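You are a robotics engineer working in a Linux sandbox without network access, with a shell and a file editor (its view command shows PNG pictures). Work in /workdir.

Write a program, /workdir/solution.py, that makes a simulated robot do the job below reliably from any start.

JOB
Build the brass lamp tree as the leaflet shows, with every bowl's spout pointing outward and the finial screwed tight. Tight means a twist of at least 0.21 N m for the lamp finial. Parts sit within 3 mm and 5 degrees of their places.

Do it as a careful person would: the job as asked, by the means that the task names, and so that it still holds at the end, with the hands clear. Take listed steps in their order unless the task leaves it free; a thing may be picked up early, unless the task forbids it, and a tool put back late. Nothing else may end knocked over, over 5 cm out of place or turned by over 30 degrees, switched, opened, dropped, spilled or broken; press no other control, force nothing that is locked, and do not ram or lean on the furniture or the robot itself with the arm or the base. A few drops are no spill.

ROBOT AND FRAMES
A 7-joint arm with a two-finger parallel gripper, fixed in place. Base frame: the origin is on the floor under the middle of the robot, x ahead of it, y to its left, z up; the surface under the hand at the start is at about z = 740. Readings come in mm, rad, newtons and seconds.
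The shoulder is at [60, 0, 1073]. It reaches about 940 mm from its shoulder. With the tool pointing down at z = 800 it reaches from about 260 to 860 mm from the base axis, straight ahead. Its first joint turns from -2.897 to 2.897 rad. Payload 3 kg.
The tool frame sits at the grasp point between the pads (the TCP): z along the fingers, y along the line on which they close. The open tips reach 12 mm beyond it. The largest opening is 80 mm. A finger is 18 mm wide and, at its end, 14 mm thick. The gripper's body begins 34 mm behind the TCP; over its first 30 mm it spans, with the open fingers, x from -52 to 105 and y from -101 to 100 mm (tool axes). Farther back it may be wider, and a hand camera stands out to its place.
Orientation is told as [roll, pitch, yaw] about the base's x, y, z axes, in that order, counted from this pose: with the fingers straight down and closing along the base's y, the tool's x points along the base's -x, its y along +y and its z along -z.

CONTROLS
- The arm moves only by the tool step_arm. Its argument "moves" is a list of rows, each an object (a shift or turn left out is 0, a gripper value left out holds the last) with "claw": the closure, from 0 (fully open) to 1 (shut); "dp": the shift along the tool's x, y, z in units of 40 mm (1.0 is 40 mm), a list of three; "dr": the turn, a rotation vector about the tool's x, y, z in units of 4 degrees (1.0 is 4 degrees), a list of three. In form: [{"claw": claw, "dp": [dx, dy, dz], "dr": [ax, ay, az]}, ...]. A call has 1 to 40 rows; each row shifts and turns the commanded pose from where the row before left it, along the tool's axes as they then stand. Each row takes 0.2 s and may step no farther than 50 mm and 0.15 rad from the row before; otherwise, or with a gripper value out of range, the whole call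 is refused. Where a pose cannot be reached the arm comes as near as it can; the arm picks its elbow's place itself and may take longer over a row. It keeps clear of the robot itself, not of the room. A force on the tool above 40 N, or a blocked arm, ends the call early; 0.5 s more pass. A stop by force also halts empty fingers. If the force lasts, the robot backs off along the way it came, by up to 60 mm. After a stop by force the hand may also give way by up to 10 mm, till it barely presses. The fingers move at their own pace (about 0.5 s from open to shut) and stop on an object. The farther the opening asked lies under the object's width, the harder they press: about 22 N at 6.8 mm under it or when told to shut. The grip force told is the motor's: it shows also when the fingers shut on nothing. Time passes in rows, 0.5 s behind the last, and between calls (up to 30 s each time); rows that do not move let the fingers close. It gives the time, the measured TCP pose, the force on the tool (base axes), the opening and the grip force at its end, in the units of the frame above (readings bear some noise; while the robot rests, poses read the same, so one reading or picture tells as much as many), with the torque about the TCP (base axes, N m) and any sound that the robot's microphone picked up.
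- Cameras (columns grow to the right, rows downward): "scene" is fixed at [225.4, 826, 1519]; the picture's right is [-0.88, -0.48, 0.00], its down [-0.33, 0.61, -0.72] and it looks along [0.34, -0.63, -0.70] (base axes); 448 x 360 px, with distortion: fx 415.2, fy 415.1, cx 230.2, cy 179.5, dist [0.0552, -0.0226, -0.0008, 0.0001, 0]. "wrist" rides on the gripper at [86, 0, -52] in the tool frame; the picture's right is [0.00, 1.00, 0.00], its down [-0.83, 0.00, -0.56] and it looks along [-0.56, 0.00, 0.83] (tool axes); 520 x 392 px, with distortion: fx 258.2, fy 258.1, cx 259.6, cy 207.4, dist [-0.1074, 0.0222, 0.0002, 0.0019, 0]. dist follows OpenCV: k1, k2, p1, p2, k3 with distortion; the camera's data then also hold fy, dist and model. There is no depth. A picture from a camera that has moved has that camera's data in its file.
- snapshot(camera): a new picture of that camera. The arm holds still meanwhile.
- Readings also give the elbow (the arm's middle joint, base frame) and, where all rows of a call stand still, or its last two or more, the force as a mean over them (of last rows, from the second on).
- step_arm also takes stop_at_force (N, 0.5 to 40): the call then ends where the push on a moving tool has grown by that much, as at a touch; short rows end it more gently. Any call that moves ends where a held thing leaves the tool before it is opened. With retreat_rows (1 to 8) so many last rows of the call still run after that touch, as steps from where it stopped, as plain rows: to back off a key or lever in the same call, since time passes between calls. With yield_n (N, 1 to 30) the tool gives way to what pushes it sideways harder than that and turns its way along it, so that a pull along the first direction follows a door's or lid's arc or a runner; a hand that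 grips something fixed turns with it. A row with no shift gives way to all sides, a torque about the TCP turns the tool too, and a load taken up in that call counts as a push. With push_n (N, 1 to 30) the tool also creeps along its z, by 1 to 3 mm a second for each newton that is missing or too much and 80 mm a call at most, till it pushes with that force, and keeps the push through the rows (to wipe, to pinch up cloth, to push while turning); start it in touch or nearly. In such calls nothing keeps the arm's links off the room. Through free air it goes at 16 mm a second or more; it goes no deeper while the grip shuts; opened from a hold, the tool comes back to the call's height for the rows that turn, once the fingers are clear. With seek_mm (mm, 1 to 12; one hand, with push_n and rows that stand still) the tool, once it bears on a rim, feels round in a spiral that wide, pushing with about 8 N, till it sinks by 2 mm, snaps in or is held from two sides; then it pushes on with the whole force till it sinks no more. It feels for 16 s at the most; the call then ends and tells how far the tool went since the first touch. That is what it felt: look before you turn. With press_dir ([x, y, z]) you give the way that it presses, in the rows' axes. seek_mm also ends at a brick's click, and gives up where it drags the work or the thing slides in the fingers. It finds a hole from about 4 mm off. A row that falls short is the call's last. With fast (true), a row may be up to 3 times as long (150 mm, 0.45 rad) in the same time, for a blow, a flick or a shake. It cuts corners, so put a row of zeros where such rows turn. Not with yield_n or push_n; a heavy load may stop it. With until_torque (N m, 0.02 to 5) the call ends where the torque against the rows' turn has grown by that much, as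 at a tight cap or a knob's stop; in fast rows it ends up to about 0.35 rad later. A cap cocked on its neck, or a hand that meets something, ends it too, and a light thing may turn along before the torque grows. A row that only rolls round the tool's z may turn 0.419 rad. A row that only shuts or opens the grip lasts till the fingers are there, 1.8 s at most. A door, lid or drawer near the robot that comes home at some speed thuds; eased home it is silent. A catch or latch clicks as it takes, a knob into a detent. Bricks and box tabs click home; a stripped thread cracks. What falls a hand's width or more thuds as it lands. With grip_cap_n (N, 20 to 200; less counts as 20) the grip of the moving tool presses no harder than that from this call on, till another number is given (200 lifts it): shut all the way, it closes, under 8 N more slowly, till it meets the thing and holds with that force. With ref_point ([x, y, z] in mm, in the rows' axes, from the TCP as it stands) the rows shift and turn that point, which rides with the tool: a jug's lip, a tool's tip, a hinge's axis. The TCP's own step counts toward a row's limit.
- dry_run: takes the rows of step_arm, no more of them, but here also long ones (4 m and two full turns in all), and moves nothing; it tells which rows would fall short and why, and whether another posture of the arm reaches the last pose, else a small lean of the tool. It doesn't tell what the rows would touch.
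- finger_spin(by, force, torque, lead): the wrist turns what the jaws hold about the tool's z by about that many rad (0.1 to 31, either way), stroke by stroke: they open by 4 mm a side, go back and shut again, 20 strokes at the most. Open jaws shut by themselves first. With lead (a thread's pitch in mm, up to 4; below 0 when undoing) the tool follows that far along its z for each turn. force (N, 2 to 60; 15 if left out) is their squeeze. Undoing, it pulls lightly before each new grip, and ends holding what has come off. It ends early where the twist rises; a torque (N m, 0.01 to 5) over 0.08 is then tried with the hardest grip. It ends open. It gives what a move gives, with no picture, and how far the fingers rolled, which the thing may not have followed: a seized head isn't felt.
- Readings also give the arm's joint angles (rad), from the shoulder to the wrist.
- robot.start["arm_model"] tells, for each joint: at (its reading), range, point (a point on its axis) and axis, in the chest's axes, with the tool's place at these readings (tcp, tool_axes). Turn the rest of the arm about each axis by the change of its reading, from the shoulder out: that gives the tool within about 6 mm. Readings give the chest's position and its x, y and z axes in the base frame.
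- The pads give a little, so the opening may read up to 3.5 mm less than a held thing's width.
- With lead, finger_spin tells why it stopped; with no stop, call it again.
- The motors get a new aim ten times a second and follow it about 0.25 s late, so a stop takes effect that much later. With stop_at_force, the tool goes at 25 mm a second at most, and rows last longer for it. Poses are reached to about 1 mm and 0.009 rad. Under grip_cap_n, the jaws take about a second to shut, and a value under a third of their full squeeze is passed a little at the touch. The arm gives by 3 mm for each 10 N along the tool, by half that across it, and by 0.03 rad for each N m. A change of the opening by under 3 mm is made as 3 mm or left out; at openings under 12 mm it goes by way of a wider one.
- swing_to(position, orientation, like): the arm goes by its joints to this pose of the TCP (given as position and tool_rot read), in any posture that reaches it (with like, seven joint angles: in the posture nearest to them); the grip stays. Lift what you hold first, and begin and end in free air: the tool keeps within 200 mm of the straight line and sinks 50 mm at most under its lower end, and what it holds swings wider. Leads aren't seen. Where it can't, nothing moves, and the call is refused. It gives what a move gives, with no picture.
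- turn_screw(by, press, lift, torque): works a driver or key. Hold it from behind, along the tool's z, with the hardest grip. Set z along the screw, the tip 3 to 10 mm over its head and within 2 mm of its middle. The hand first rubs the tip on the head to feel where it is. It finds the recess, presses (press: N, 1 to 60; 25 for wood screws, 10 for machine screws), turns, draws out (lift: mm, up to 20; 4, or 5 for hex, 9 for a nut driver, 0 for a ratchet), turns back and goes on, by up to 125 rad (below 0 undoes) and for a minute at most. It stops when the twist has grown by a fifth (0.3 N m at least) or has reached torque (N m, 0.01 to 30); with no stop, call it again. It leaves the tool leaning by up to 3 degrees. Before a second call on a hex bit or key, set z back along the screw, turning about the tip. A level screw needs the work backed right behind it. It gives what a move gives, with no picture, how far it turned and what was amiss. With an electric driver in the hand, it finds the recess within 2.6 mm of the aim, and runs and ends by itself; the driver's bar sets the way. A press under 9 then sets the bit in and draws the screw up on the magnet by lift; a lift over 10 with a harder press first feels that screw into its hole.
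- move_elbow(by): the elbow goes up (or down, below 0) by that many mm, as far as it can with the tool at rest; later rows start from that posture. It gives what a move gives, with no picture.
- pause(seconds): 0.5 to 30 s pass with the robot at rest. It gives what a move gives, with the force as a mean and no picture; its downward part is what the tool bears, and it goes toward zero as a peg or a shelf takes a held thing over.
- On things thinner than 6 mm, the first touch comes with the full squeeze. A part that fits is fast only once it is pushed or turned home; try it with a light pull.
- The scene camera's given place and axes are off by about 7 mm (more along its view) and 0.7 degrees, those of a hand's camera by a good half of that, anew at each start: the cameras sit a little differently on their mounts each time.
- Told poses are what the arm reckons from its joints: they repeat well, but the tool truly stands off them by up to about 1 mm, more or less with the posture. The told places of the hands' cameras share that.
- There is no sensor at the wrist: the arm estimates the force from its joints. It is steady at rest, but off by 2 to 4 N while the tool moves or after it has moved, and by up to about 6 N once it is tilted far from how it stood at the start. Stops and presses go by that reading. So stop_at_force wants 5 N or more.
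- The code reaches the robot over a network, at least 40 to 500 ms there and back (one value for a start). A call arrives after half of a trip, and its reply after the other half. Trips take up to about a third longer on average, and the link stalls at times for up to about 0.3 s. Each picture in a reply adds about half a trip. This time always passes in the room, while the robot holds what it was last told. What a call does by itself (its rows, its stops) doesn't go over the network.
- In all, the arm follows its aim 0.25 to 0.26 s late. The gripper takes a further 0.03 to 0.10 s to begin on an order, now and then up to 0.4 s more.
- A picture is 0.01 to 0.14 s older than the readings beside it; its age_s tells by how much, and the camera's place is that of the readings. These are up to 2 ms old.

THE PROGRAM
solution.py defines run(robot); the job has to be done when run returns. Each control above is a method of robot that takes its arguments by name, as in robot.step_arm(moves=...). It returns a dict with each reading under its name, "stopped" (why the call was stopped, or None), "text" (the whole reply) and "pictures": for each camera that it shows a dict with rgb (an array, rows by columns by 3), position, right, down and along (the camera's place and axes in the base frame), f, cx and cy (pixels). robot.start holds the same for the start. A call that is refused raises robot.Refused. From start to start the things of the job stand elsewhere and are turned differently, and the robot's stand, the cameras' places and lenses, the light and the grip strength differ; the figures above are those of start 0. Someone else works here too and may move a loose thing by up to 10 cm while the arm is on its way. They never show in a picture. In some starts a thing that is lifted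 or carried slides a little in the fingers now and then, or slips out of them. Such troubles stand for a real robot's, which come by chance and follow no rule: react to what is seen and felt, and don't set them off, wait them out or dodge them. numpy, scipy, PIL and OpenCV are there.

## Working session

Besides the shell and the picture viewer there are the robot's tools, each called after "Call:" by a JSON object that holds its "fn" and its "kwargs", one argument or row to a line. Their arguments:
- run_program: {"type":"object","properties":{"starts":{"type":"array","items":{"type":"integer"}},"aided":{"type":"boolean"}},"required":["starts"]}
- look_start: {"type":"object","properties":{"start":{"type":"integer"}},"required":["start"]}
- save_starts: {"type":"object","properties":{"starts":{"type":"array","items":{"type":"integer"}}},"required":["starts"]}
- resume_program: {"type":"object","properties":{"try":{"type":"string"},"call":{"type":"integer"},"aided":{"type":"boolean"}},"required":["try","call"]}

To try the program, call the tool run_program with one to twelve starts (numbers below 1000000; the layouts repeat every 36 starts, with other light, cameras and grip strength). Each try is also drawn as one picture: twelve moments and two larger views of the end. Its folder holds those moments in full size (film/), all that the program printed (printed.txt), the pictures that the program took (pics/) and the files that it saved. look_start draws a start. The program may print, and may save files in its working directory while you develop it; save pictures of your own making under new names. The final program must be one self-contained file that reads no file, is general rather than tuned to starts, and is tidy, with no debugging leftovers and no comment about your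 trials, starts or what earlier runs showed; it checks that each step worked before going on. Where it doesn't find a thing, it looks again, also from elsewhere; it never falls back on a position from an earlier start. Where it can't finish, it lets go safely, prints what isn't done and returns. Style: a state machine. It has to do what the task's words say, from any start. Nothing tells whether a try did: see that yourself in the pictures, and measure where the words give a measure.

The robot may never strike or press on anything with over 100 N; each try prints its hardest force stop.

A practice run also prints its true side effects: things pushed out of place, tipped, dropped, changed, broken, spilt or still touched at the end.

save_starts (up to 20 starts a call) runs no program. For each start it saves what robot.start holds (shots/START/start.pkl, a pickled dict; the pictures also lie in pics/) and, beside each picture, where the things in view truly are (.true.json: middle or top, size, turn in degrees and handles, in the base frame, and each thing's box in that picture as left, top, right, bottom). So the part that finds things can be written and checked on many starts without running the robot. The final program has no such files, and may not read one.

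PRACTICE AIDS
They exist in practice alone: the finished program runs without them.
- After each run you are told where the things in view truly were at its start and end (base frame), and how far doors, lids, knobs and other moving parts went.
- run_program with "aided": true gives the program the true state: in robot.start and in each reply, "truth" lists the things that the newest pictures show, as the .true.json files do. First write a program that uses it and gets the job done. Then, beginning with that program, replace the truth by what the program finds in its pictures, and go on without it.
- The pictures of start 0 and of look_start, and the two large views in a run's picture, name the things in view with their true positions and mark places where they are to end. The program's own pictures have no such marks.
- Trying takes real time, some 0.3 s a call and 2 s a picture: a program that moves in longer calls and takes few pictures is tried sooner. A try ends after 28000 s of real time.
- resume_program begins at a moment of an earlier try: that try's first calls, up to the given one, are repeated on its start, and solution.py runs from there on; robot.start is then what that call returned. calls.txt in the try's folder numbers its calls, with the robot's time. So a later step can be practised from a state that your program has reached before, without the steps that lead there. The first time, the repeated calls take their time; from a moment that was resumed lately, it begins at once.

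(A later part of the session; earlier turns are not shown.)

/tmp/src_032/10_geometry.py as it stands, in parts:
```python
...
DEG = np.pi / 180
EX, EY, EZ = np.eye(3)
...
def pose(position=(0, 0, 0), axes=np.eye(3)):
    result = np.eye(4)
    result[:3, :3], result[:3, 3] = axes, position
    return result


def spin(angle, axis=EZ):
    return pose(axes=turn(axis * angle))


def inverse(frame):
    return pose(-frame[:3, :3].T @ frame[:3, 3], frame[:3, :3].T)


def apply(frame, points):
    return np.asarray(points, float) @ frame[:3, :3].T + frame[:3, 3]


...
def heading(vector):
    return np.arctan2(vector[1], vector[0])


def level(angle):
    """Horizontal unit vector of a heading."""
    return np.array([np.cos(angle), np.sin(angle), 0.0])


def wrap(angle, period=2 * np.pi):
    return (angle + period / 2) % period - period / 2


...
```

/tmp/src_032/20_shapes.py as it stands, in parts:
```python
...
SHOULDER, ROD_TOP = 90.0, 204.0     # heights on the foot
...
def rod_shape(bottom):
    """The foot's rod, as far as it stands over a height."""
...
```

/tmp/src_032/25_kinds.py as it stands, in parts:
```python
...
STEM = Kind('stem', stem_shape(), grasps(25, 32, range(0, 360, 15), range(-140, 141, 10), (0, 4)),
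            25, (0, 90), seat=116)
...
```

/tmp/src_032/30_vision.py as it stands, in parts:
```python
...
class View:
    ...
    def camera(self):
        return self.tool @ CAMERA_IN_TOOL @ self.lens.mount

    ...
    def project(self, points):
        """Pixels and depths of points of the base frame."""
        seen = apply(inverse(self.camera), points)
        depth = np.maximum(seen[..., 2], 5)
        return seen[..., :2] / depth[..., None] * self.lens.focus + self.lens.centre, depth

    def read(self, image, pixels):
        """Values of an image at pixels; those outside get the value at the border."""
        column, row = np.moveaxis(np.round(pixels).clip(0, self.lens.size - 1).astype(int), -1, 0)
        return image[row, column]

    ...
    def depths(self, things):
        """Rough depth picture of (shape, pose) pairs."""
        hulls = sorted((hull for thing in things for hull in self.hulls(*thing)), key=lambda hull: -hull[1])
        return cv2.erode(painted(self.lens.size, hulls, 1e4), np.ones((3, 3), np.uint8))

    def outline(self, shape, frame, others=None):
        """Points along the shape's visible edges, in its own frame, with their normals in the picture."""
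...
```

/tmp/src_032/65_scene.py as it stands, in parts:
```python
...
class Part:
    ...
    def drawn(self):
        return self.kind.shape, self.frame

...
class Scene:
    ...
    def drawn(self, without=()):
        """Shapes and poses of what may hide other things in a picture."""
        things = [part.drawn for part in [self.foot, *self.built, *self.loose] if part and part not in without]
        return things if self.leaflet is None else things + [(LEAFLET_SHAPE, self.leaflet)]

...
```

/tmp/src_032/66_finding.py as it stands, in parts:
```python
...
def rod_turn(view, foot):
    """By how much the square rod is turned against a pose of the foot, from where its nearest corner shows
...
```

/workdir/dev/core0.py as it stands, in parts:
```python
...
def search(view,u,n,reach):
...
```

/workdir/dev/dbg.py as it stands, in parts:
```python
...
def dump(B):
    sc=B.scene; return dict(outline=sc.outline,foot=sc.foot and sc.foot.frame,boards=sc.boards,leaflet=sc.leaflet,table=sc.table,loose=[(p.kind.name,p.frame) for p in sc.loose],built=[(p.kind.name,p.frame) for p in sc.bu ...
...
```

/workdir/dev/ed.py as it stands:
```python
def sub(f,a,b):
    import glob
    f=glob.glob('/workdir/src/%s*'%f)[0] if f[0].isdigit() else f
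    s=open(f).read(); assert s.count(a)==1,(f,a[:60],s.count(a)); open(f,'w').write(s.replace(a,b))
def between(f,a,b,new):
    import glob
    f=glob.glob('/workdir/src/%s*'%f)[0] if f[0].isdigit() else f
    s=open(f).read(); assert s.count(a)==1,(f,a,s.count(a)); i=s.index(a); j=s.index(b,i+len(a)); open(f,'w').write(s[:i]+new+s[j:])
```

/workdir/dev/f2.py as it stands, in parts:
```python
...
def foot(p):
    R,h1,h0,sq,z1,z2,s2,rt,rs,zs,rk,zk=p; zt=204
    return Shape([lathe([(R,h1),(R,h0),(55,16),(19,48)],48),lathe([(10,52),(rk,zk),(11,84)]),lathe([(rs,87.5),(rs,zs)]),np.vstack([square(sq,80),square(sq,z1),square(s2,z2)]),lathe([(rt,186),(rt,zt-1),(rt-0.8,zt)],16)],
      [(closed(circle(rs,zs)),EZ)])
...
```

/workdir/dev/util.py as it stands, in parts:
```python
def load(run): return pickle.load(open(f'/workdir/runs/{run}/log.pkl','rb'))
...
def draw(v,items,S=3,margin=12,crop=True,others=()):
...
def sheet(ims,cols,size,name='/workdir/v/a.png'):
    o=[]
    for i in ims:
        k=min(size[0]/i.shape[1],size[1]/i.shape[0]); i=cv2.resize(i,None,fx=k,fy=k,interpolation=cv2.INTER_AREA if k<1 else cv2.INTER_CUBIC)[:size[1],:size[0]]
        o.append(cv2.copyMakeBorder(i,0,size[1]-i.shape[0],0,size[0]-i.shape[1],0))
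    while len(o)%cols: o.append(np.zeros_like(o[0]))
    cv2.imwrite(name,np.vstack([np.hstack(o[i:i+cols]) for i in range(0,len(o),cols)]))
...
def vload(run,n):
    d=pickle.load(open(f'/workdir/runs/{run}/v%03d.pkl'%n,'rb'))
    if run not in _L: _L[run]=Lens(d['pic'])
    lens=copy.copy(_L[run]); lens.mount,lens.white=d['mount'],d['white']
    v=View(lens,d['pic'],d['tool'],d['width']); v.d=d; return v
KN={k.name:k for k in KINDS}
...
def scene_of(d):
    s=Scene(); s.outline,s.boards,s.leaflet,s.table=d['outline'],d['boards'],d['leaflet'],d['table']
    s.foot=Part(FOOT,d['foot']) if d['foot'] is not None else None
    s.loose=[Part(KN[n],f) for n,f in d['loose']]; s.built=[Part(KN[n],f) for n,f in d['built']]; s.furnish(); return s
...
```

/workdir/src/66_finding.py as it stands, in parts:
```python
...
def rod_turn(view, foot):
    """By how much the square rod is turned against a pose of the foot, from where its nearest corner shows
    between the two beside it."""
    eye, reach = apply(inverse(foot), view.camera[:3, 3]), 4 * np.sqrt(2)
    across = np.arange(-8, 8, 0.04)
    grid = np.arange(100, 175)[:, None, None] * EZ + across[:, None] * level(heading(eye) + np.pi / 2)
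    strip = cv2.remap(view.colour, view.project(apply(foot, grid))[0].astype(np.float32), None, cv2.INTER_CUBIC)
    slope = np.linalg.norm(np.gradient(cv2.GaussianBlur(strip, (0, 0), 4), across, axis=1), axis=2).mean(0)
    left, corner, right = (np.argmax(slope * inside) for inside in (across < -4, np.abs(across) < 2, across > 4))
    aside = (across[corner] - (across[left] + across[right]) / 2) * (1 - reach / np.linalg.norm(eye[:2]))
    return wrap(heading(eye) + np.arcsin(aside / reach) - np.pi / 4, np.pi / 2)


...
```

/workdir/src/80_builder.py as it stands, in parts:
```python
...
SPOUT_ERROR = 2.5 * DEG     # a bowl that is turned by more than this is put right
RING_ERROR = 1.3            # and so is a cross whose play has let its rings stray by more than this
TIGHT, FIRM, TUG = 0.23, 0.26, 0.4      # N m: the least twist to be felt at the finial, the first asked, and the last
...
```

```bash
cd /workdir/dev; cat lib.py; cat > r1.py <<'E'
from lib import *
import glob,re,os
exec(open('util.py').read()) if 'vload' not in dir() else None
out=[]
for d in sorted(glob.glob('../runs/029_*')+glob.glob('../runs/030_*')+glob.glob('../runs/031_*')):
    run=os.path.basename(d); L=open(d+'/log.txt').read().split('\n'); n=0
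    for l in L:
        if l.strip().startswith('rod '): n+=1
        m=re.search(r'sight_foot v(\d+)-(\d+)',l)
        if m:
            b=int(m.group(2)); nxt=pickle.load(open(d+'/v%03d.pkl'%(b+1),'rb'))['scene']['foot']
            for k in range(b-n+1,b+1):
                dd=pickle.load(open(d+'/v%03d.pkl'%k,'rb'))
                t=[t for t in dd['truth'] or [] if t['name']=='lamp tree foot']
                if t: out.append((run,b,k,nxt,t[0]['yaw']))
        if 'sight_foot' in l: n=0
pickle.dump(out,open('/tmp/rod.pkl','wb')); print(len(out))
import itertools
E=[]
for (run,b),g in itertools.groupby(out,lambda o:o[:2]):
    g=list(g); e=[]
    for _,_,k,F,y in g:
        v=vload(run,k); e.append(wrap(heading(F[:3,0])+rod_turn(v,F)-y*DEG,np.pi/2)/DEG)
    E.append(wrap(heading(F[:3,0])-y*DEG,np.pi/2)/DEG)
    print(run,int(run.split('start')[1])%36,y,'%.1f'%E[-1],np.round(e,1))
print(np.mean(E),np.std(E))
E
python r1.py
```

```text
import glob,pickle,json,sys,time,os
for _f in sorted(glob.glob('/workdir/src/*.py')): exec(compile(open(_f).read(),_f,'exec'))
np.set_printoptions(suppress=True,linewidth=200)
exec(open('/workdir/dev/util.py').read())
204
029_start105 33 -83.0 -0.5 [ 0.4 -0.4 -2.  -0.6]
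029_start106 34 72.0 0.2 [ 0.2  1.5  1.1  1.1 -0.3  0.1  0.4  0.3]
029_start75 3 22.0 -0.4 [-0.3 -0.4 -0.4 -0.9]
029_start79 7 -51.0 -0.2 [-0.1 -1.1 -0.1 -0.3]
029_start80 8 -108.0 -0.9 [-1.7  2.  -1.4 -0.4]
029_start83 11 81.0 -0.7 [-0.9 -0.5 -0.9  0.8]
029_start83 11 81.0 0.1 [-0.3  1.1  0.5 -0.3]
029_start86 14 27.0 0.0 [ 1.5 -1.5 -0.6  0.7]
029_start87 15 74.0 0.2 [ 0.1 -0.1  1.4  0.2]
029_start88 16 151.0 -0.0 [-0.3 -0.2  0.2  1.7]
029_start94 22 -108.0 0.1 [-0.5  0.5 -0.2  1.1]
029_start97 25 31.0 -0.4 [-0.7 -0.5 -0.2 -0. ]
029_start99 27 169.0 -0.1 [ 0.2 -0.2 -0.1 -1.6]
030_start114 6 138.0 0.2 [ 0.  -0.1 -1.1  1.1  0.1 -0.3  0.3  0.4]
030_start114 6 138.0 0.2 [ 0.   0.4  0.6  1.8  0.2  0.1 -0.2  0.4]
030_start118 10 -180.0 -0.9 [-0.2 -0.7  0.5  2.8 -1.6 -2.7  1.3 -0.2]
030_start118 10 -180.0 0.4 [-1.   0.6  0.7  1.3  1.2 -2.4 -0.4  1.2]
030_start125 17 -90.0 0.2 [-0.1  0.5 -0.4  1.2]
030_start125 17 -90.0 -0.2 [ 0.6 -0.2 -0.2 -0.3]
030_start125 17 -90.0 -0.4 [ 0.   0.1 -0.7 -1. ]
030_start126 18 -30.0 -0.6 [-0.9 -0.3 -0.2 -0.9]
030_start127 19 110.0 -0.7 [-1.2 -1.6 -1.4 -0.3  3.  -2.3 -2.1  0.6]
030_start128 20 174.0 -0.5 [-1.1 -0.9  0.  -0.2]
030_start131 23 -10.0 -0.4 [-0.7 -0.3 -0.3 -0.4]
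030_start132 24 50.0 -0.2 [ 1.4 -0.6  1.2  0.9 -0.9 -0.1 -0.3  0.4]
030_start134 26 70.0 -0.3 [-0.5 -0.   0.8 -0.8]
030_start135 27 169.0 0.5 [ 0.3 -0.5  0.7  1.2]
030_start136 28 89.0 -0.8 [-0.7 -0.9 -1.1  0.8]
030_start137 29 116.0 -0.2 [ 0.  -0.5 -2.1  0.2]
031_start109 1 84.0 -0.8 [-2.1 -0.2 -0.1  0.2  0.2 -1.7 -0.6 -0.9]
031_start109 1 84.0 0.0 [-2.1 -0.8 -0.7  0.6  0.6 -2.3 -0.5  0.5]
031_start109 1 84.0 -0.4 [-0.8 -2.1  0.6 -0.1]
031_start109 1 84.0 -0.7 [-2.4 -0.7 -0.8  0.6]
031_start129 21 158.0 0.1 [ 1.2  0.1  0.2 -0. ]
031_start133 25 31.0 0.4 [-1.2  1.6  0.5  0.3]
031_start138 30 -116.0 0.3 [ 1.5 -0.2  0.6  0.1]
031_start139 31 -50.0 -0.7 [-0.6 -0.8 -0.9  0.1]
031_start140 32 150.0 0.7 [ 0.3  1.2 -0.3  1.2]
031_start143 35 -78.0 0.3 [ 0.6 -0.   1.3 -0.4]
031_start143 35 -78.0 -1.1 [-1.7 -1.3  1.  -1. ]
031_start161 17 -90.0 -0.0 [-0.6  0.4  1.3 -0.5]
031_start171 27 169.0 -0.6 [-0.6 -0.6 -1.   2.2]
-0.2068420962522642 0.4388236250969865
```

```bash
cd /workdir/dev; for d in ../runs/032_*; do echo $(basename $d) $(grep -h -E "lamp v.*brass| adjust" $d/log.txt | awk '{ if ($3=="adjust") printf "ADJ "; else { for(i=1;i<=NF;i++) if ($i ~ /^x/) { if ($2!=p) printf "%s ", substr($i,2); p=$2 } } }'); done; W=170 ./lg 032 225 | grep -v -E "examine|settle" | sed -n 1,75p
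```

```text
032_start216 0.0 -0.2 0.0 0.0 -0.5 -0.5 -0.4 -0.5
032_start217 -0.1 0.1 0.0 -0.5 -0.3 -0.3 ADJ -0.3 -0.5 -0.5 ADJ -0.4 -0.3
032_start218 -0.2 -0.2 -0.3 -0.3 -0.3 -0.3 -0.8 -0.8 ADJ 0.0 0.1 0.1 0.2 0.4
032_start220 -0.1 -0.1 0.1 -0.3 -0.3 -1.2 ADJ 0.0 0.2 0.1 0.0 -0.1 ADJ 0.1
032_start221 -0.1 -0.2 -0.0 -0.2 -0.2 ADJ -0.1 0.2
032_start225 -0.0 0.0 0.0 0.2 -0.6 -0.8 -1.0
032_start228 0.0 -0.2 -0.3 0.3 -0.0 -0.2 ADJ ADJ -0.1 0.1
032_start229 0.2 0.0 0.1 -0.1 0.4 0.4 ADJ 0.3 0.3 0.2
032_start241 0.0 -0.3 -0.3 0.1 -0.2 0.0 -0.0
032_start243 0.0 -0.1 0.0 0.3 0.0 -0.0 -0.1
032_start247 -0.2 -0.3 0.0 -0.0 -0.0 -0.2 -0.2
032_start249 -0.2 -0.2 -0.3 0.0 -0.0 0.1 ADJ 0.1 0.1
 8 c0 calibrate v1-3 cpu0 
 34 c8 survey v4-10 cpu10 
 rod -1.1
 rod -2.0
 rod -0.3
 rod -1.4
 88 c28 sight_foot v11-18 cpu2 [569.4 80.8 739.4 y4.5 t0.0@0]
 274 c132 choose v cpu5 wide cross [705.7 417.2 755.3 y25.3 t0.0@-121] cost 2.7 L50/0 w28 own 0.0 to lamp
 feel v44 d[-0.2 -0.4 1. ] r[0.2 0.8 0.2] s0.63
 309 c132 pick v43-44 cpu2 w 27.7 F22
 321 c146 carry v cpu1 [569.4 80.8 829.4 y-175.5 t0.0@0] L51/0 slide 12 cost 0.0
 feel v45 d[-0.3 0.2 -1.7] r[0.7 0.6 0. ] s0.62
 base v45 foot d[ 0. -0.3 0. ] r[-0. -0. 0.] s0.57
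 323 c150 aim v45-45 cpu2 [569.4 80.5 829.4 y-175.5 t0.0@152]
 STOP step_arm c157 stopped in row 24: touch [-0.2, -0.8, -3.2]
 STOP step_arm c158 stopped in row 5: touch [0.1, -0.2, -1.8]
 341 c152 lower v cpu0 short 12.7 F [-3.7, -0.1, -0.1]
 346 c159 release v cpu0 
 lamp v46 wide cross True [0. 0. 0.] t0.0 y-0.2 s0.56
 346 c161 check_lamp v46-46 cpu0 
 346 c162 choose v cpu0 
 whole v48 d[-0. 0. 0.] r[ 0. 0. -0.] s0.76
 358 c162 inspect v47-48 cpu1 
 358 c169 choose v cpu1 brass bowl [462.9 523.9 739.3 y11.9 t0.0@18] cost 0.6 L0/0 w42 own 0.4 to lamp
 feel v50 d[-0. 0.3 0.9] r[0.6 0.5 1. ] s0.57
 383 c169 pick v49-50 cpu2 w 40.1 F22
 394 c183 carry v cpu0 [576.1 -7.0 831.4 y-85.6 t0.0@0] L0/0 slide 0 cost 0.0
 feel v51 d[0. 0.1 0.1] r[-0.7 0.7 0.1] s0.60
 base v51 wide cross d[-0.5 0.1 0.4] r[0.1 0.1 0.1] s0.72
 395 c186 aim v51-51 cpu2 [575.9 -6.9 831.7 y-85.5 t0.2@-37]
 406 c188 lower v cpu0 short -0.5 F [1.1, -0.9, 2.6]
 410 c193 release v cpu0 
 lamp v52 brass bowl True [0. 0. 0.] t0.0 y-0.3 x-0.0 s0.62
 410 c195 check_lamp v52-52 cpu0 
 410 c196 choose v cpu1 brass bowl [515.4 328.8 744.8 y-4.9 t0.0@-15] cost 0.8 L0/0 w42 own 0.3 to lamp
 feel v54 d[ 0.7 -0.2 0.9] r[0.1 0.7 0.7] s0.48
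 435 c196 pick v53-54 cpu2 w 40.0 F22
 443 c210 carry v cpu0 [657.1 87.7 831.4 y4.5 t0.0@0] L0/0 slide 0 cost 0.0
 feel v55 d[-0.2 0.2 -0.1] r[-0.1 0.2 -0.6] s0.50
 base v55 wide cross d[-0.5 -0.5 0.1] r[0.1 0.1 0.4] s0.65
 445 c213 aim v55-55 cpu1 [656.6 87.9 831.5 y4.9 t0.1@-63]
 461 c215 lower v cpu0 short 0.1 F [1.0, -1.1, -0.8]
 465 c224 release v cpu0 
 lamp v56 brass bowl True [0. 0. 0.] t0.0 y-0.1 x0.0 s0.38
 465 c226 check_lamp v56-56 cpu0 
 465 c227 choose v cpu2 brass bowl [367.5 266.6 740.0 y-156.3 t0.0@15] cost 0.2 L10/0 w42 own 0.0 to lamp
 feel v58 d[ 0.4 -0.4 0.3] r[-0.4 -0.3 -0.5] s0.65
 491 c227 pick v57-58 cpu1 w 40.1 F22
 498 c240 carry v cpu0 [481.7 73.8 831.4 y-175.5 t0.0@0] L10/0 slide 0 cost 0.0
 feel v59 d[ 0.1 0. -0.1] r[ 0.3 -0.2 -0.5] s0.65
 base v59 wide cross d[ 1.3 -0. 0.3] r[ 0.2 -0. -0.7] s0.66
 500 c243 aim v59-59 cpu1 [482.9 74.8 831.6 y-176.1 t0.2@-99]
 STOP step_arm c250 stopped in row 7: touch [-1.1, -0.6, -1.3]
 518 c245 lower v cpu0 short 0.6 F [-3.9, -2.2, 0.0]
 522 c255 release v cpu0 
 lamp v60 brass bowl True [0. 0. 0.] t0.0 y-0.0 x0.0 s0.48
 522 c257 check_lamp v60-60 cpu0 
 522 c258 choose v cpu1 brass bowl [514.8 401.1 745.6 y166.4 t0.0@119] cost 0.6 L0/0 w42 own 0.3 to lamp
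 feel v62 d[ 0. -0. 0.2] r[-0.2 0.1 -0.7] s0.56
 540 c258 pick v61-62 cpu2 w 40.0 F22
 545 c269 carry v cpu0 [562.5 168.5 831.4 y94.5 t0.0@0] L0/0 slide 0 cost 0.0
 feel v63 d[-0.1 0.4 0.2] r[-0.1 0.2 0.4] s0.55
 base v63 wide cross d[ 0.5 -0.7 0.2] r[-0. 0.1 0.2] s0.72
 546 c271 aim v63-63 cpu1 [562.7 167.8 831.6 y94.7 t0.1@28]
 557 c273 lower v cpu0 short 0.6 F [1.4, 2.5, 0.2]
 561 c278 release v cpu0 
 lamp v64 brass bowl True [0. 0. 0.] t0.0 y-0.1 x0.2 s0.21
 561 c280 check_lamp v64-64 cpu0 
 561 c281 choose v cpu0 
 whole v66 d[-0. 0. 0.] r[ 0. 0. -0.] s0.75
 lamp v66 brass bowl True [0. 0. 0.] t0.0 y-0.6 x-0.6 s0.60
 lamp v66 brass bowl True [0. 0. 0.] t0.0 y0.7 x-0.6 s0.51
 lamp v66 brass bowl True [0. 0. 0.] t0.0 y-1.0 x-0.6 s0.66
 lamp v66 brass bowl True [0. 0. 0.] t0.0 y-0.2 x-0.6 s0.66
 571 c281 inspect v65-66 cpu2 
```

```bash
cd /workdir/dev; python - <<'E'
import numpy as np
w=lambda a,p=360:(a+p/2)%p-p/2
R=[]
for line in open('e032.txt'):
    s,*g=[x.split() for x in line.split('|')]; g=[np.array(x,float) for x in g]
    fx,fy,fa=g[0]; r=[]
    for b,off in ((g[1],0),(g[2],45)):
        b=b.reshape(4,4); c=b[:,:2].mean(0)
        r+= [np.mean(w(np.degrees(np.arctan2(b[:,1]-c[1],b[:,0]-c[0]))-fa-off,90)), np.linalg.norm(c-[fx,fy])]
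    R.append(r); print(s[0],np.round(r,1))
print(np.mean(R,0).round(2),np.std(R,0).round(2))
E
cat > r2.py <<'E'
from lib import *
import itertools
out=pickle.load(open('/tmp/rod.pkl','rb'))
D=[]
for run,b,k,F,y in out:
    v=vload(run,k); foot=pose(F[:3,3])@spin(y*DEG)
    eye, reach = apply(inverse(foot), v.camera[:3, 3]), 4*np.sqrt(2)
    across = np.arange(-10, 10, 0.04)
    grid = np.arange(95, 182)[:, None, None] * EZ + across[:, None] * level(heading(eye) + np.pi / 2)
    uv=v.project(apply(foot, grid))[0].astype(np.float32)
    strip = cv2.remap(v.colour, uv, None, cv2.INTER_CUBIC)
    D.append(dict(run=run,b=b,k=k,eye=eye,strip=strip,uv=uv[[0,-1],250],e=wrap(heading(F[:3,0])+rod_turn(v,F)-y*DEG,np.pi/2)/DEG))
pickle.dump(D,open('/tmp/rod2.pkl','wb'))
print(D[0]['strip'].dtype,D[0]['strip'].max(),D[0]['uv'])
import matplotlib
E
python r2.py 2>&1 | tail -2; grep -n "colour" ../src/30_vision.py
```

```text
216 [-0.4  0.  -0.2  0.5]
217 [-0.8  0.6 -0.7  0.4]
218 [ 0.6  0.7 -0.1  0.5]
220 [ 0.5  0.5 -0.3  0. ]
221 [-0.5  0.5  0.   0.2]
225 [-1.6  0.9 -0.2  0.5]
228 [-0.3  0.7 -0.2  0.6]
229 [-0.   0.7 -0.8  0.6]
241 [0.3 0.5 0.7 0.4]
243 [-0.1  0.5 -0.9  0.4]
247 [0.5 0.4 0.8 0.2]
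249 [-0.9  1.  -1.3  0.7]
[-0.24  0.58 -0.27  0.41] [0.62 0.25 0.6  0.18]
    import matplotlib
ModuleNotFoundError: No module named 'matplotlib'
57:        self.colour = cv2.GaussianBlur(self.rgb @ OPPONENT_COLOURS, (0, 0), 0.6)
160:        profile = sum(cv2.remap(self.colour, (lines + k * aside).astype(np.float32), None, cv2.INTER_CUBIC)
```

```bash
cd /workdir/dev; cat > r3.py <<'E'
import pickle,numpy as np,cv2,itertools
D=pickle.load(open('/tmp/rod2.pkl','rb')); DEG=np.pi/180
wrap=lambda a,p:(a+p/2)%p-p/2
across=np.arange(-10,10,0.04); reach=4*2**.5
def est(d,blur=4,rows=slice(5,80),mode='max'):
    s=cv2.GaussianBlur(d['strip'][rows],(0,0),blur); g=np.gradient(s,across,axis=1)
    slope=np.linalg.norm(g,axis=2).mean(0) if mode!='vec' else np.linalg.norm(g.mean(0),axis=1)
    ks=[np.argmax(slope*m) for m in ((across<-4)&(across>-8),abs(across)<2,(across>4)&(across<8))]
    x=across[ks]
    if mode=='cen':
        x=[]
        for k in ks:
            wv=np.maximum(slope-0.5*slope[k],0)*(abs(across-across[k])<1.2); x.append((wv*across).sum()/wv.sum())
    eye=d['eye']; aside=(x[1]-(x[0]+x[2])/2)*(1-reach/np.linalg.norm(eye[:2]))
    return wrap(np.arctan2(eye[1],eye[0])+np.arcsin(aside/reach)-np.pi/4,np.pi/2)/DEG,slope[ks],x
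for kw in ({},dict(mode='vec'),dict(mode='cen'),dict(blur=8),dict(blur=12)):
    R=[est(d,**kw) for d in D]; e=np.array([r[0] for r in R]).reshape(-1,4); c=np.array([r[1][1] for r in R]).reshape(-1,4)
    print(kw,'view %.2f'%e.std(),'median %.2f %.2f'%(np.median(e,1).mean(),np.median(e,1).std()),'mean %.2f %.2f'%(e.mean(),e.mean(1).std()),'wt %.2f %.2f'%(((e*c).sum(1)/c.sum(1)).mean(),((e*c).sum(1)/c.sum(1)).std()))
R=[est(d) for d in D]; e=np.array([r[0] for r in R]); c=np.array([r[1] for r in R])
for lo,hi in ((0,25),(25,50),(50,75),(75,100)):
    a,b=np.percentile(c[:,1],[lo,hi]); m=(c[:,1]>=a)&(c[:,1]<=b); print('contrast %.1f-%.1f'%(a,b),e[m].mean().round(2),e[m].std().round(2))
sl=np.array([abs((d['uv'][0]-d['uv'][1])[0]) for d in D]); print(np.percentile(sl,[10,50,90]))
ims=[]
for d in D[::6][:32]:
    s=d['strip'][:,:,0]; s=(s-s.min())/(np.ptp(s))*255; ims.append(cv2.resize(s,(150,130)).astype(np.uint8))
cv2.imwrite('../v/a.png',np.vstack([np.hstack(ims[i:i+8]) for i in range(0,32,8)]))
E
python r3.py
```

```text
{} view 0.97 median -0.15 0.52 mean -0.11 0.48 wt -0.14 0.52
{'mode': 'vec'} view 1.21 median -0.29 0.61 mean -0.34 0.67 wt -0.29 0.62
{'mode': 'cen'} view 0.71 median -0.17 0.41 mean -0.15 0.42 wt -0.15 0.46
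{'blur': 8} view 0.72 median -0.13 0.43 mean -0.13 0.42 wt -0.15 0.45
{'blur': 12} view 0.74 median -0.16 0.44 mean -0.18 0.46 wt -0.18 0.49
contrast 3.0-6.7 0.2 0.98
contrast 6.7-9.3 -0.37 1.18
contrast 9.3-13.4 -0.15 0.67
contrast 13.4-29.2 -0.15 0.88
[0.3131958  1.33407593 2.81957397]
```

```bash
cd /workdir/dev; cat > r4.py <<'E'
exec(open('r3.py').read().split('def est')[0])
def est(d,blur=4,rows=slice(5,80),frac=.5,win=1.2,ch=slice(0,3)):
    s=cv2.GaussianBlur(d['strip'][rows],(0,0),blur)[:,:,ch]; g=np.gradient(s,across,axis=1)
    slope=np.linalg.norm(g,axis=2).mean(0)
    ks=[np.argmax(slope*m) for m in ((across<-4)&(across>-8),abs(across)<2,(across>4)&(across<8))]
    x=[np.average(across,weights=np.maximum(slope-frac*slope[k],0)*(abs(across-across[k])<win)) for k in ks]
    eye=d['eye']; aside=(x[1]-(x[0]+x[2])/2)*(1-reach/np.linalg.norm(eye[:2]))
    return wrap(np.arctan2(eye[1],eye[0])+np.arcsin(aside/reach)-np.pi/4,np.pi/2)/DEG
for kw in ({},dict(frac=.35),dict(frac=.65),dict(blur=6),dict(blur=2),dict(win=1.6),dict(win=1.6,frac=.35),dict(rows=slice(0,87)),dict(rows=slice(10,85)),dict(ch=slice(0,1))):
    e=np.array([est(d,**kw) for d in D]).reshape(-1,4)
    print(kw,'view %.2f'%e.std(),'median %.2f %.2f'%(np.median(e,1).mean(),np.median(e,1).std()),'mean %.2f %.2f'%(e.mean(),e.mean(1).std()), 'within %.2f'%np.sqrt(e.var(1,ddof=1).mean()), 'max %.1f'%abs(np.median(e,1)).max())
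E
python r4.py
```

```text
{} view 0.71 median -0.17 0.41 mean -0.15 0.42 within 0.67 max 1.1
{'frac': 0.35} view 0.74 median -0.18 0.43 mean -0.17 0.44 within 0.68 max 1.1
{'frac': 0.65} view 0.70 median -0.16 0.41 mean -0.15 0.40 within 0.65 max 1.0
{'blur': 6} view 0.72 median -0.18 0.43 mean -0.16 0.43 within 0.66 max 1.1
{'blur': 2} view 0.72 median -0.15 0.41 mean -0.14 0.42 within 0.68 max 1.1
{'win': 1.6} view 0.72 median -0.17 0.41 mean -0.15 0.42 within 0.67 max 1.1
{'win': 1.6, 'frac': 0.35} view 0.76 median -0.18 0.44 mean -0.17 0.46 within 0.70 max 1.1
{'rows': slice(0, 87, None)} view 0.74 median -0.01 0.39 mean -0.05 0.39 within 0.73 max 0.9
{'rows': slice(10, 85, None)} view 0.61 median -0.09 0.36 mean -0.06 0.36 within 0.58 max 0.8
{'ch': slice(0, 1, None)} view 1.15 median -0.17 0.45 mean -0.11 0.64 within 1.11 max 1.0
```

```bash
cd /workdir/dev; sed -i 's/^for kw in (.*/for kw in (dict(rows=slice(10,85)),dict(rows=slice(10,85),frac=.6),dict(rows=slice(15,85),frac=.6),dict(rows=slice(25,85),frac=.6),dict(rows=slice(10,83),frac=.6),dict(rows=slice(10,87),frac=.6),dict(rows=slice(10,47),frac=.6),dict(rows=slice(47,85),frac=.6)):/' r4.py; python r4.py; sed -n 1,140p ../src/30_vision.py
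```

```text
{'rows': slice(10, 85, None)} view 0.61 median -0.09 0.36 mean -0.06 0.36 within 0.58 max 0.8
{'rows': slice(10, 85, None), 'frac': 0.6} view 0.61 median -0.09 0.36 mean -0.07 0.35 within 0.57 max 0.8
{'rows': slice(15, 85, None), 'frac': 0.6} view 0.63 median -0.00 0.36 mean 0.02 0.34 within 0.61 max 0.9
{'rows': slice(25, 85, None), 'frac': 0.6} view 0.76 median 0.10 0.39 mean 0.09 0.39 within 0.76 max 0.8
{'rows': slice(10, 83, None), 'frac': 0.6} view 0.62 median -0.10 0.37 mean -0.07 0.36 within 0.59 max 0.8
{'rows': slice(10, 87, None), 'frac': 0.6} view 0.60 median -0.05 0.35 mean -0.04 0.33 within 0.57 max 0.8
{'rows': slice(10, 47, None), 'frac': 0.6} view 1.49 median -0.36 0.63 mean -0.44 0.76 within 1.48 max 2.0
{'rows': slice(47, 85, None), 'frac': 0.6} view 1.10 median 0.07 0.41 mean 0.12 0.54 within 1.11 max 1.1
# --------------------------------------------------------------------------
# Pictures of the hand's camera, and fitting shapes to the edges in them.
# --------------------------------------------------------------------------
CAMERA_IN_TOOL = pose((86.45, 0, -52), turn(-34.2 * DEG * EY) @ turn(90 * DEG * EZ))
OPPONENT_COLOURS = np.array([[0.3, 0, 1], [0.4, 1, -1], [0.3, -1, 0]], np.float32)
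TINTS = {       # as lines in the plane of log(red / green) and log(green / blue), which shadows leave alone
    'cloth': [(-0.35, -0.28), (-0.12, -0.09)],
    'grey': [(0, 0), (0.04, 0.05)],
    'wood': [(0.14, 0.2), (0.19, 0.36), (0.27, 0.36)],
    'brass': [(0.1, 0.42), (0.32, 0.6), (0.5, 1.0), (0.6, 1.6)],
    'copper': [(0.3, 0.15), (0.68, 0.42), (1.5, 0.6)]}


@functools.cache
def tint_tables():
    """For each tint, how much the points of that plane belong to it; in steps of 0.01 from -0.6."""
    plane = np.moveaxis(np.mgrid[:256, :256], 0, -1) / 100 - 0.6
    lines = [np.vstack([np.linspace(a, b, 40) for a, b in zip(line, line[1:])]) for line in TINTS.values()]
    away = np.array([np.linalg.norm(plane[:, :, None] - line, axis=-1).min(-1) for line in lines])
    shares = np.exp((away.min(0) - away) / 0.02)
    return dict(zip(TINTS, (shares / shares.sum(0) * np.exp(-(away / 0.25) ** 4)).astype(np.float32)))


def painted(size, patches, ground=0.0):
    """An image of convex patches, given as corners and a value."""
    image = np.full(tuple(size)[::-1], ground, np.float32)
    for corners, value in patches:
        cv2.fillConvexPoly(image, np.round(corners * 16).astype(np.int32), float(value), shift=4)
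    return image


class Lens:
    """Straightens a camera's pictures, and knows how the camera really sits on its mount."""
    BORDER = np.array([40, 29])

    def __init__(self, picture):
        rows, columns = picture['rgb'].shape[:2]
        self.size = np.array([columns, rows]) + 2 * self.BORDER
        self.focus, self.centre = picture['f'], self.BORDER + [picture['cx'], picture['cy']]
        bent = np.array([[picture['f'], 0, picture['cx']], [0, picture['fy'], picture['cy']], [0, 0, 1]])
        self.matrix = np.array([[self.focus, 0, self.centre[0]], [0, self.focus, self.centre[1]], [0, 0, 1]])
        self.maps = cv2.initUndistortRectifyMap(bent, np.array(picture['dist'], float), None, self.matrix,
                                                tuple(self.size.tolist()), cv2.CV_32FC1)
        across, down = self.maps
        self.covered = (across > 2) & (across < columns - 3) & (down > 2) & (down < rows - 3)
        self.covered[[0, -1]] = self.covered[:, [0, -1]] = False
        self.mount, self.white = np.eye(4), np.zeros(2)


class View:
    def __init__(self, lens, picture, tool, width):
        self.lens, self.width = lens, width
        axes = np.array([picture['right'], picture['down'], picture['along']]).T
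        self.tool = pose(tool[:3, 3], Rotation.from_matrix(axes).as_matrix() @ CAMERA_IN_TOOL[:3, :3].T)
        self.rgb = cv2.remap(picture['rgb'].astype(np.float32), *lens.maps, cv2.INTER_CUBIC,
                             borderMode=cv2.BORDER_REPLICATE).clip(0, 255)
        self.colour = cv2.GaussianBlur(self.rgb @ OPPONENT_COLOURS, (0, 0), 0.6)
        self.fingers, self.finger_edges = finger_shape(width)
        self.mask_fingers()

    @property
    def camera(self):
        return self.tool @ CAMERA_IN_TOOL @ self.lens.mount

    @property
    def steepness(self):
        """For each pixel, the sine of the angle by which it looks down."""
        lens = self.lens
        rows, columns = (np.mgrid[:lens.size[1], :lens.size[0]] - lens.centre[::-1, None, None]) / lens.focus
        right, down, along = -self.camera[2, :3]
        sines = (right * columns + down * rows + along) / np.sqrt(columns ** 2 + rows ** 2 + 1)
        return np.maximum(sines, 0).astype(np.float32)

    @property
    def chroma(self):
        return -np.diff(np.log(cv2.GaussianBlur(self.rgb, (0, 0), 0.7) + 8))

    def tints(self):
        red, green = np.moveaxis(np.round((self.chroma - self.lens.white + 0.6) * 100).clip(0, 255).astype(int), -1, 0)
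        return {name: table[red, green] for name, table in tint_tables().items()}

    def mask_fingers(self):
        fingers = cv2.dilate(self.silhouette(self.fingers, self.tool), np.ones((5, 5), np.uint8))
        self.usable = self.lens.covered & (fingers == 0)

    def at_width(self, width):
        """The same view with the fingers at another opening, to tell what they would hide."""
        view = copy.copy(self)
        view.fingers = finger_shape(width)[0]
        view.mask_fingers()
        return view

    def project(self, points):
        """Pixels and depths of points of the base frame."""
        seen = apply(inverse(self.camera), points)
        depth = np.maximum(seen[..., 2], 5)
        return seen[..., :2] / depth[..., None] * self.lens.focus + self.lens.centre, depth

    def read(self, image, pixels):
        """Values of an image at pixels; those outside get the value at the border."""
        column, row = np.moveaxis(np.round(pixels).clip(0, self.lens.size - 1).astype(int), -1, 0)
        return image[row, column]

    def hulls(self, shape, frame):
        """For each convex piece in front of the camera: its outline's corners and its depth."""
        pixels, depth = self.project(apply(frame, shape.points))
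        for piece in shape.pieces:
            if depth[piece].min() > 5:
                yield cv2.convexHull(pixels[piece].astype(np.float32))[:, 0], depth[piece].mean()

    def silhouette(self, shape, frame):
        return painted(self.lens.size, [(corners, 1) for corners, _ in self.hulls(shape, frame)])

    def free(self, things, margin=2):
        """The pixels that neither the fingers nor these (shape, pose) pairs take up."""
        taken = painted(self.lens.size, [(corners, 1) for thing in things for corners, _ in self.hulls(*thing)])
        return self.usable & (cv2.dilate(taken, np.ones((2 * margin + 1,) * 2, np.uint8)) == 0)

    def depths(self, things):
        """Rough depth picture of (shape, pose) pairs."""
        hulls = sorted((hull for thing in things for hull in self.hulls(*thing)), key=lambda hull: -hull[1])
        return cv2.erode(painted(self.lens.size, hulls, 1e4), np.ones((3, 3), np.uint8))

    def outline(self, shape, frame, others=None):
        """Points along the shape's visible edges, in its own frame, with their normals in the picture."""
        pixels, depth = self.project(apply(frame, shape.points))
        loops = [piece[cv2.convexHull(pixels[piece].astype(np.float32), returnPoints=False)[:, 0]]
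                 for piece in shape.pieces if depth[piece].min() > 5]
        on_hull = sum(map(len, loops))
        lines = [shape.points[np.r_[loop, loop[0]]] for loop in loops]
        lines += shape.marks(apply(inverse(frame), self.camera[:3, 3]))
        if not lines:
            return np.zeros((0, 3)), np.zeros((0, 2))
        starts, ends = np.concatenate([line[:-1] for line in lines]), np.concatenate([line[1:] for line in lines])
        steps = self.project(apply(frame, ends))[0] - self.project(apply(frame, starts))[0]
        lengths = np.linalg.norm(steps, axis=1).clip(1e-6, 900)
        run = np.cumsum(lengths)
        stops = np.arange(1.2, run[-1], 2.5)
        side = np.searchsorted(run, stops)
```

```bash
cd /workdir; python - <<'E'
exec(open('dev/ed.py').read())
sub('66',"np.arange(100, 175)[:, None, None]","np.arange(107, 181)[:, None, None]")
sub('66',"""    left, corner, right = (np.argmax(slope * inside) for inside in (across < -4, np.abs(across) < 2, across > 4))
    aside = (across[corner] - (across[left] + across[right]) / 2) * (1 - reach / np.linalg.norm(eye[:2]))
""","""    peaks = [np.argmax(slope * inside) for inside in (across < -4, np.abs(across) < 2, across > 4)]
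    crests = [np.maximum(slope - 0.6 * slope[k], 0) * (np.abs(across - across[k]) < 1.2) for k in peaks]
    left, corner, right = (crest @ across / crest.sum() for crest in crests)
    aside = (corner - (left + right) / 2) * (1 - reach / np.linalg.norm(eye[:2]))
""")
sub('80',"RING_ERROR = 1.3 ","RING_ERROR = 0.9 ")
E
cd dev; python r1.py | tail -4;  grep -n -B12 -A14 "feel v95 " ../runs/032_start220/log.txt | cut -c1-170; sed -n 140,243p ../src/30_vision.py
```

```text
031_start143 35 -78.0 -1.1 [-0.9 -0.9 -0.2 -1.1]
031_start161 17 -90.0 -0.0 [-0.4 -0.2  1.   0.6]
031_start171 27 169.0 -0.6 [ 0.4 -1.2 -0.8  0.9]
-0.2068420962522642 0.4388236250969865
127- 734 c390 choose v cpu0 
128-       whole v92 d[-0.  0.  0.] r[0. 0. 0.] s0.64
129-       lamp v92 brass bowl True [0. 0. 0.] t0.0 y0.4 x0.2 s0.39
130-       lamp v92 brass bowl True [0. 0. 0.] t0.0 y1.2 x0.2 s0.53
131-       lamp v92 brass bowl True [0. 0. 0.] t0.0 y1.6 x0.2 s0.50
132-       lamp v92 brass bowl True [0. 0. 0.] t0.0 y-0.7 x0.2 s0.48
133- 746 c390 inspect v91-92 cpu2 
134- 746 c398 choose v cpu2  stem [761.3 -145.8 756.2 y3.1 t0.0@-124] cost 1.7 L50/0 w32 own 0.3 to lamp
135-       settle v93 stem d[-0.5 -0.3 -0.1] r[-0.   0.   0.8] s0.51
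136-       feel v94 d[-0.4  0.4  0.3] r[-0.1  0.5  0. ] s0.58
137- 772 c398 pick v93-94 cpu1  w 31.6 F44
138- 778 c412 carry v cpu0  [674.1 136.5 856.3 y96.6 t0.0@0] L50/0 slide 0 cost 0.0
139:       feel v95 d[-0.1 -0.   0.2] r[-0.   0.2 -0.1] s0.49
140-       base v95 foot d[0. 0. 0.] r[0. 0. 0.] s0.00
141- 781 c415 aim !! Trouble('the foot is not where it was')
142-     STOP step_arm c421 stopped in row 23: touch [0.7, -0.5, -0.4]
143- 800 c417 recover v cpu0 
144-       whole v102 d[0. 0. 0.] r[0. 0. 0.] s0.61
145- 855 c423 survey v96-106 cpu9 
146- 867 c461 examine v107-108 cpu1 stem [491.3 -41.9 740.2 y2.0 t0.0@105] s0.64
147- 867 c468 examine v cpu1 -
148- 867 c468 choose v cpu0 
149-       whole v110 d[-0.  0.  0.] r[0. 0. 0.] s0.66
150-       lamp v110 brass bowl True [0. 0. 0.] t0.0 y1.9 x0.1 s0.35
151-       lamp v110 brass bowl True [0. 0. 0.] t0.0 y1.2 x0.1 s0.58
152-       lamp v110 brass bowl True [0. 0. 0.] t0.0 y1.6 x0.1 s0.51
153-       lamp v110 brass bowl True [0. 0. 0.] t0.0 y0.3 x0.1 s0.49
        side = np.searchsorted(run, stops)
        back = ((run[side] - stops) / lengths[side])[:, None]
        own = starts[side] * back + ends[side] * (1 - back)
        normals = unit(steps[side])[:, ::-1] * [1, -1]
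        pixels, depth = self.project(apply(frame, own))
        half_gap = self.width / 2 + 1.5 if shape.pieces else np.inf
        past_fingers = np.abs(apply(inverse(self.tool) @ frame, own)[:, 1]) < half_gap
        visible = self.read(self.usable, pixels) | (past_fingers & self.read(self.lens.covered, pixels))
        if loops:
            nearest = self.read(self.depths([(shape, frame)]), pixels + 2.6 * normals * (side < on_hull)[:, None])
            visible &= nearest > np.where(side < on_hull, 5e3, depth - 22)
        if others is not None:
            visible &= self.read(others, pixels) > depth - 3
        return own[visible], normals[visible]

    def edges(self, pixels, normals, reach):
        """The best edge along each normal within about reach pixels, and how sharp it is (0 to 1)."""
        steps = np.arange(-np.ceil(reach * 2) - 2, np.ceil(reach * 2) + 3) / 2
        lines = pixels[:, None] + steps[:, None] * normals[:, None]
        aside = (normals[:, ::-1] * [1, -1])[:, None]
        profile = sum(cv2.remap(self.colour, (lines + k * aside).astype(np.float32), None, cv2.INTER_CUBIC)
                      for k in (-1, 0, 1)) / 3
        slope = np.linalg.norm(profile[:, 2:] - profile[:, :-2], axis=2)
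        before, here, after, steps = slope[:, :-2], slope[:, 1:-1], slope[:, 2:], steps[2:-2]
        sharp = (here / (here + 8)) ** 2 * ((here >= before) & (here > after))
        best = np.arange(len(pixels)), (sharp * np.exp(-(steps / reach) ** 2)).argmax(1)
        before, here, after = before[best], here[best], after[best]
        offset = steps[best[1]] + np.clip((after - before) / np.maximum(2 * here - before - after, 1e-6), -1, 1) / 4
        return offset, sharp[best]

    def measure(self, shape, frame, reach, others=None):
        """Edge points in the base frame, how far off the picture shows them (pixels), their weights,
        and how many pixels they move along their normals for a mm along each base axis."""
        own, normals = self.outline(shape, frame, others)
        points = apply(frame, own)
        if not len(points):
            return points, np.zeros(0), np.zeros(0), points
        pixels, depth = self.project(points)
        offset, weight = self.edges(pixels, normals, reach)
        outward = ((pixels - self.lens.centre) * normals).sum(1)
        rate = np.c_[normals * self.lens.focus, -outward] / depth[:, None] @ self.camera[:3, :3].T
        return points, offset, weight, rate


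def robust_step(slopes, offsets, weights, reach, trust, strayed):
    """Least squares that outliers don't sway. Trust is the prior's information, strayed the way gone from it."""
    step, scale = np.zeros(slopes.shape[1]), max(0.4, reach / 4)
    for _ in range(8):
        weighted = slopes.T * (0.25 * weights / (scale ** 2 + (offsets - slopes @ step) ** 2))
        step = np.linalg.solve(weighted @ slopes + trust, weighted @ offsets - trust @ strayed)
    return step


def fit(shape, guess, views, spread, reaches=(6, 4, 3, 2, 1.5), others=(), axes=np.eye(3)):
    """Moves a shape onto the edges in the views. Spread tells how far the guess may be off, along (mm) and
    about (degrees) the axes. Gives the pose and the share of the outline that the pictures bear out."""
    both = np.kron(np.eye(2), axes)
    trust = both @ np.diag((np.array(spread) * [1, 1, 1, DEG, DEG, DEG]) ** -2.0) @ both.T
    hiding = [view.depths(others) if others else None for view in views]
    frame, support = guess, 0.0
    for reach in reaches:
        found = [view.measure(shape, frame, reach, hidden) for view, hidden in zip(views, hiding)]
        points, offsets, weights, rates = map(np.concatenate, zip(*found))
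        if len(points) < 20:
            return frame, 0.0
        pivot = apply(frame, shape.middle)
        slopes = np.c_[rates, np.cross(points - pivot, rates)]
        strayed = np.r_[pivot - apply(guess, shape.middle), turn_vector(frame[:3, :3] @ guess[:3, :3].T)]
        step = robust_step(slopes, offsets, weights, reach, trust, strayed)
        frame = shifted(turned(frame, step[3:], pivot), step[:3])
        support = np.mean(np.minimum(weights / 0.4, 1) * np.exp(-((offsets - slopes @ step) / 0.8) ** 2))
    return frame, support


def best_fit(shape, guesses, *arguments):
    return max((fit(shape, guess, *arguments) for guess in guesses), key=lambda result: result[1])


def calibrate(lens, finger_views, foot_views=(), foot=None, reaches=(4, 3, 2, 1.5, 1.5)):
    """Finds how the camera sits on its mount from the fingers, and from the foot, whose pose it refines."""
    trust = np.diag(np.array([5, 5, 5, DEG, DEG, DEG, 20, 20, 2, 20 * DEG]) ** -2.0)
    for reach in reaches:
        rows = []
        for view in [*finger_views, *foot_views]:
            on_foot = view in foot_views
            shape, frame = (FOOT_SHAPE, foot) if on_foot else (view.finger_edges, view.tool)
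            points, offsets, weights, rates = view.measure(shape, frame, reach)
            camera = view.camera
            by_mount = -np.c_[rates @ camera[:3, :3], np.cross(points - camera[:3, 3], rates) @ camera[:3, :3]]
            by_foot = np.c_[rates, np.cross(points - frame[:3, 3], rates)[:, 2]] * on_foot
            rows.append((np.c_[by_mount, by_foot], offsets, weights))
        strayed = np.r_[lens.mount[:3, 3], turn_vector(lens.mount[:3, :3]), np.zeros(4)]
        step = robust_step(*map(np.concatenate, zip(*rows)), reach, trust, strayed)
        lens.mount = lens.mount @ pose(step[:3], turn(step[3:6]))
        if foot_views:
            foot = shifted(foot @ spin(step[9]), step[6:9])
    for view in [*finger_views, *foot_views]:
        view.mask_fingers()
    view = finger_views[0]
    lens.white = np.median(view.chroma[(view.silhouette(view.fingers, view.tool) > 0) & lens.covered
                                       & (view.rgb.mean(2) > 90)], axis=0)
    return foot
```

```bash
cd /workdir/dev; cat > r5.py <<'E'
from lib import *
import re
# all aim views at the rod: number of outline points, support
ims=[]
for d in sorted(glob.glob('../runs/032_*')+glob.glob('../runs/030_*')):
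    run=os.path.basename(d); row=[]
    for m in re.finditer(r'base v(\d+) foot .* s([\d.]+)',open(d+'/log.txt').read()):
        v=vload(run,int(m.group(1))); sc=scene_of(v.d['scene']); kind,grip=v.d['held']; kind=KN[kind]
        bottom = max([SHOULDER] + [part.kind.seat + part.kind.shape.points[:, 2].max() for part in sc.built])
        oth=[*sc.drawn([sc.foot]),(kind.shape,v.tool@grip)]
        n=len(v.outline(rod_shape(bottom),sc.foot.frame,v.depths(oth))[0])
        row.append('%s:%d/%s'%(kind.name[0],n,m.group(2)))
        if kind is STEM and n<45: ims.append(draw(v,[(rod_shape(bottom),sc.foot.frame)],S=2,margin=120,others=oth))
    print(run,*row)
sheet(ims[:6],3,(400,400))
E
python r5.py
```

```text
030_start114 w:51/0.71 s:23/0.62 n:57/0.56 f:44/0.54
030_start118 w:21/0.60 s:56/0.65 n:56/0.51 f:41/0.47
030_start125 w:0/0.00 w:51/0.45
030_start126 w:47/0.73 s:60/0.55 n:39/0.50 f:41/0.81
030_start127 w:32/0.59 s:41/0.44 n:56/0.54 f:38/0.57
030_start128 w:21/0.54 s:53/0.63 n:55/0.57 f:37/0.78
030_start131 w:36/0.80 s:30/0.86 n:57/0.66 f:39/0.65
030_start132 w:32/0.56 s:54/0.59 n:70/0.61 f:39/0.55
030_start134 w:28/0.79 s:33/0.67 n:36/0.51 f:47/0.66
030_start135 w:39/0.75 s:44/0.47 n:58/0.56 f:41/0.46
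030_start136 w:58/0.55 s:54/0.49 n:55/0.53 f:34/0.71
030_start137 w:38/0.50 s:64/0.63 n:72/0.46 f:45/0.48
032_start216 w:45/0.60 s:97/0.68 n:66/0.53 f:40/0.64
032_start217 w:29/0.79 s:203/0.80 n:65/0.62 f:39/0.64
032_start218 w:27/0.75 s:34/0.66 n:67/0.57 f:29/0.61
032_start220 w:28/0.60 s:19/0.00 s:22/0.48 n:83/0.50 f:36/0.68
032_start221 w:53/0.68 s:47/0.77 n:40/0.51 f:42/0.59
032_start225 w:46/0.57 s:56/0.70 n:55/0.52 f:46/0.70
032_start228 w:44/0.70 s:56/0.69 n:56/0.66 f:43/0.60
032_start229 w:33/0.84 s:210/0.85 n:51/0.64 f:40/0.49
032_start241 w:37/0.88 s:227/0.78 n:81/0.57 f:41/0.61
032_start243 w:31/0.78 s:35/0.66 n:55/0.56 f:40/0.61
032_start247 w:27/0.66 s:21/0.63 n:62/0.65 f:36/0.63
032_start249 w:38/0.51 s:47/0.67 n:44/0.53 f:42/0.59
```

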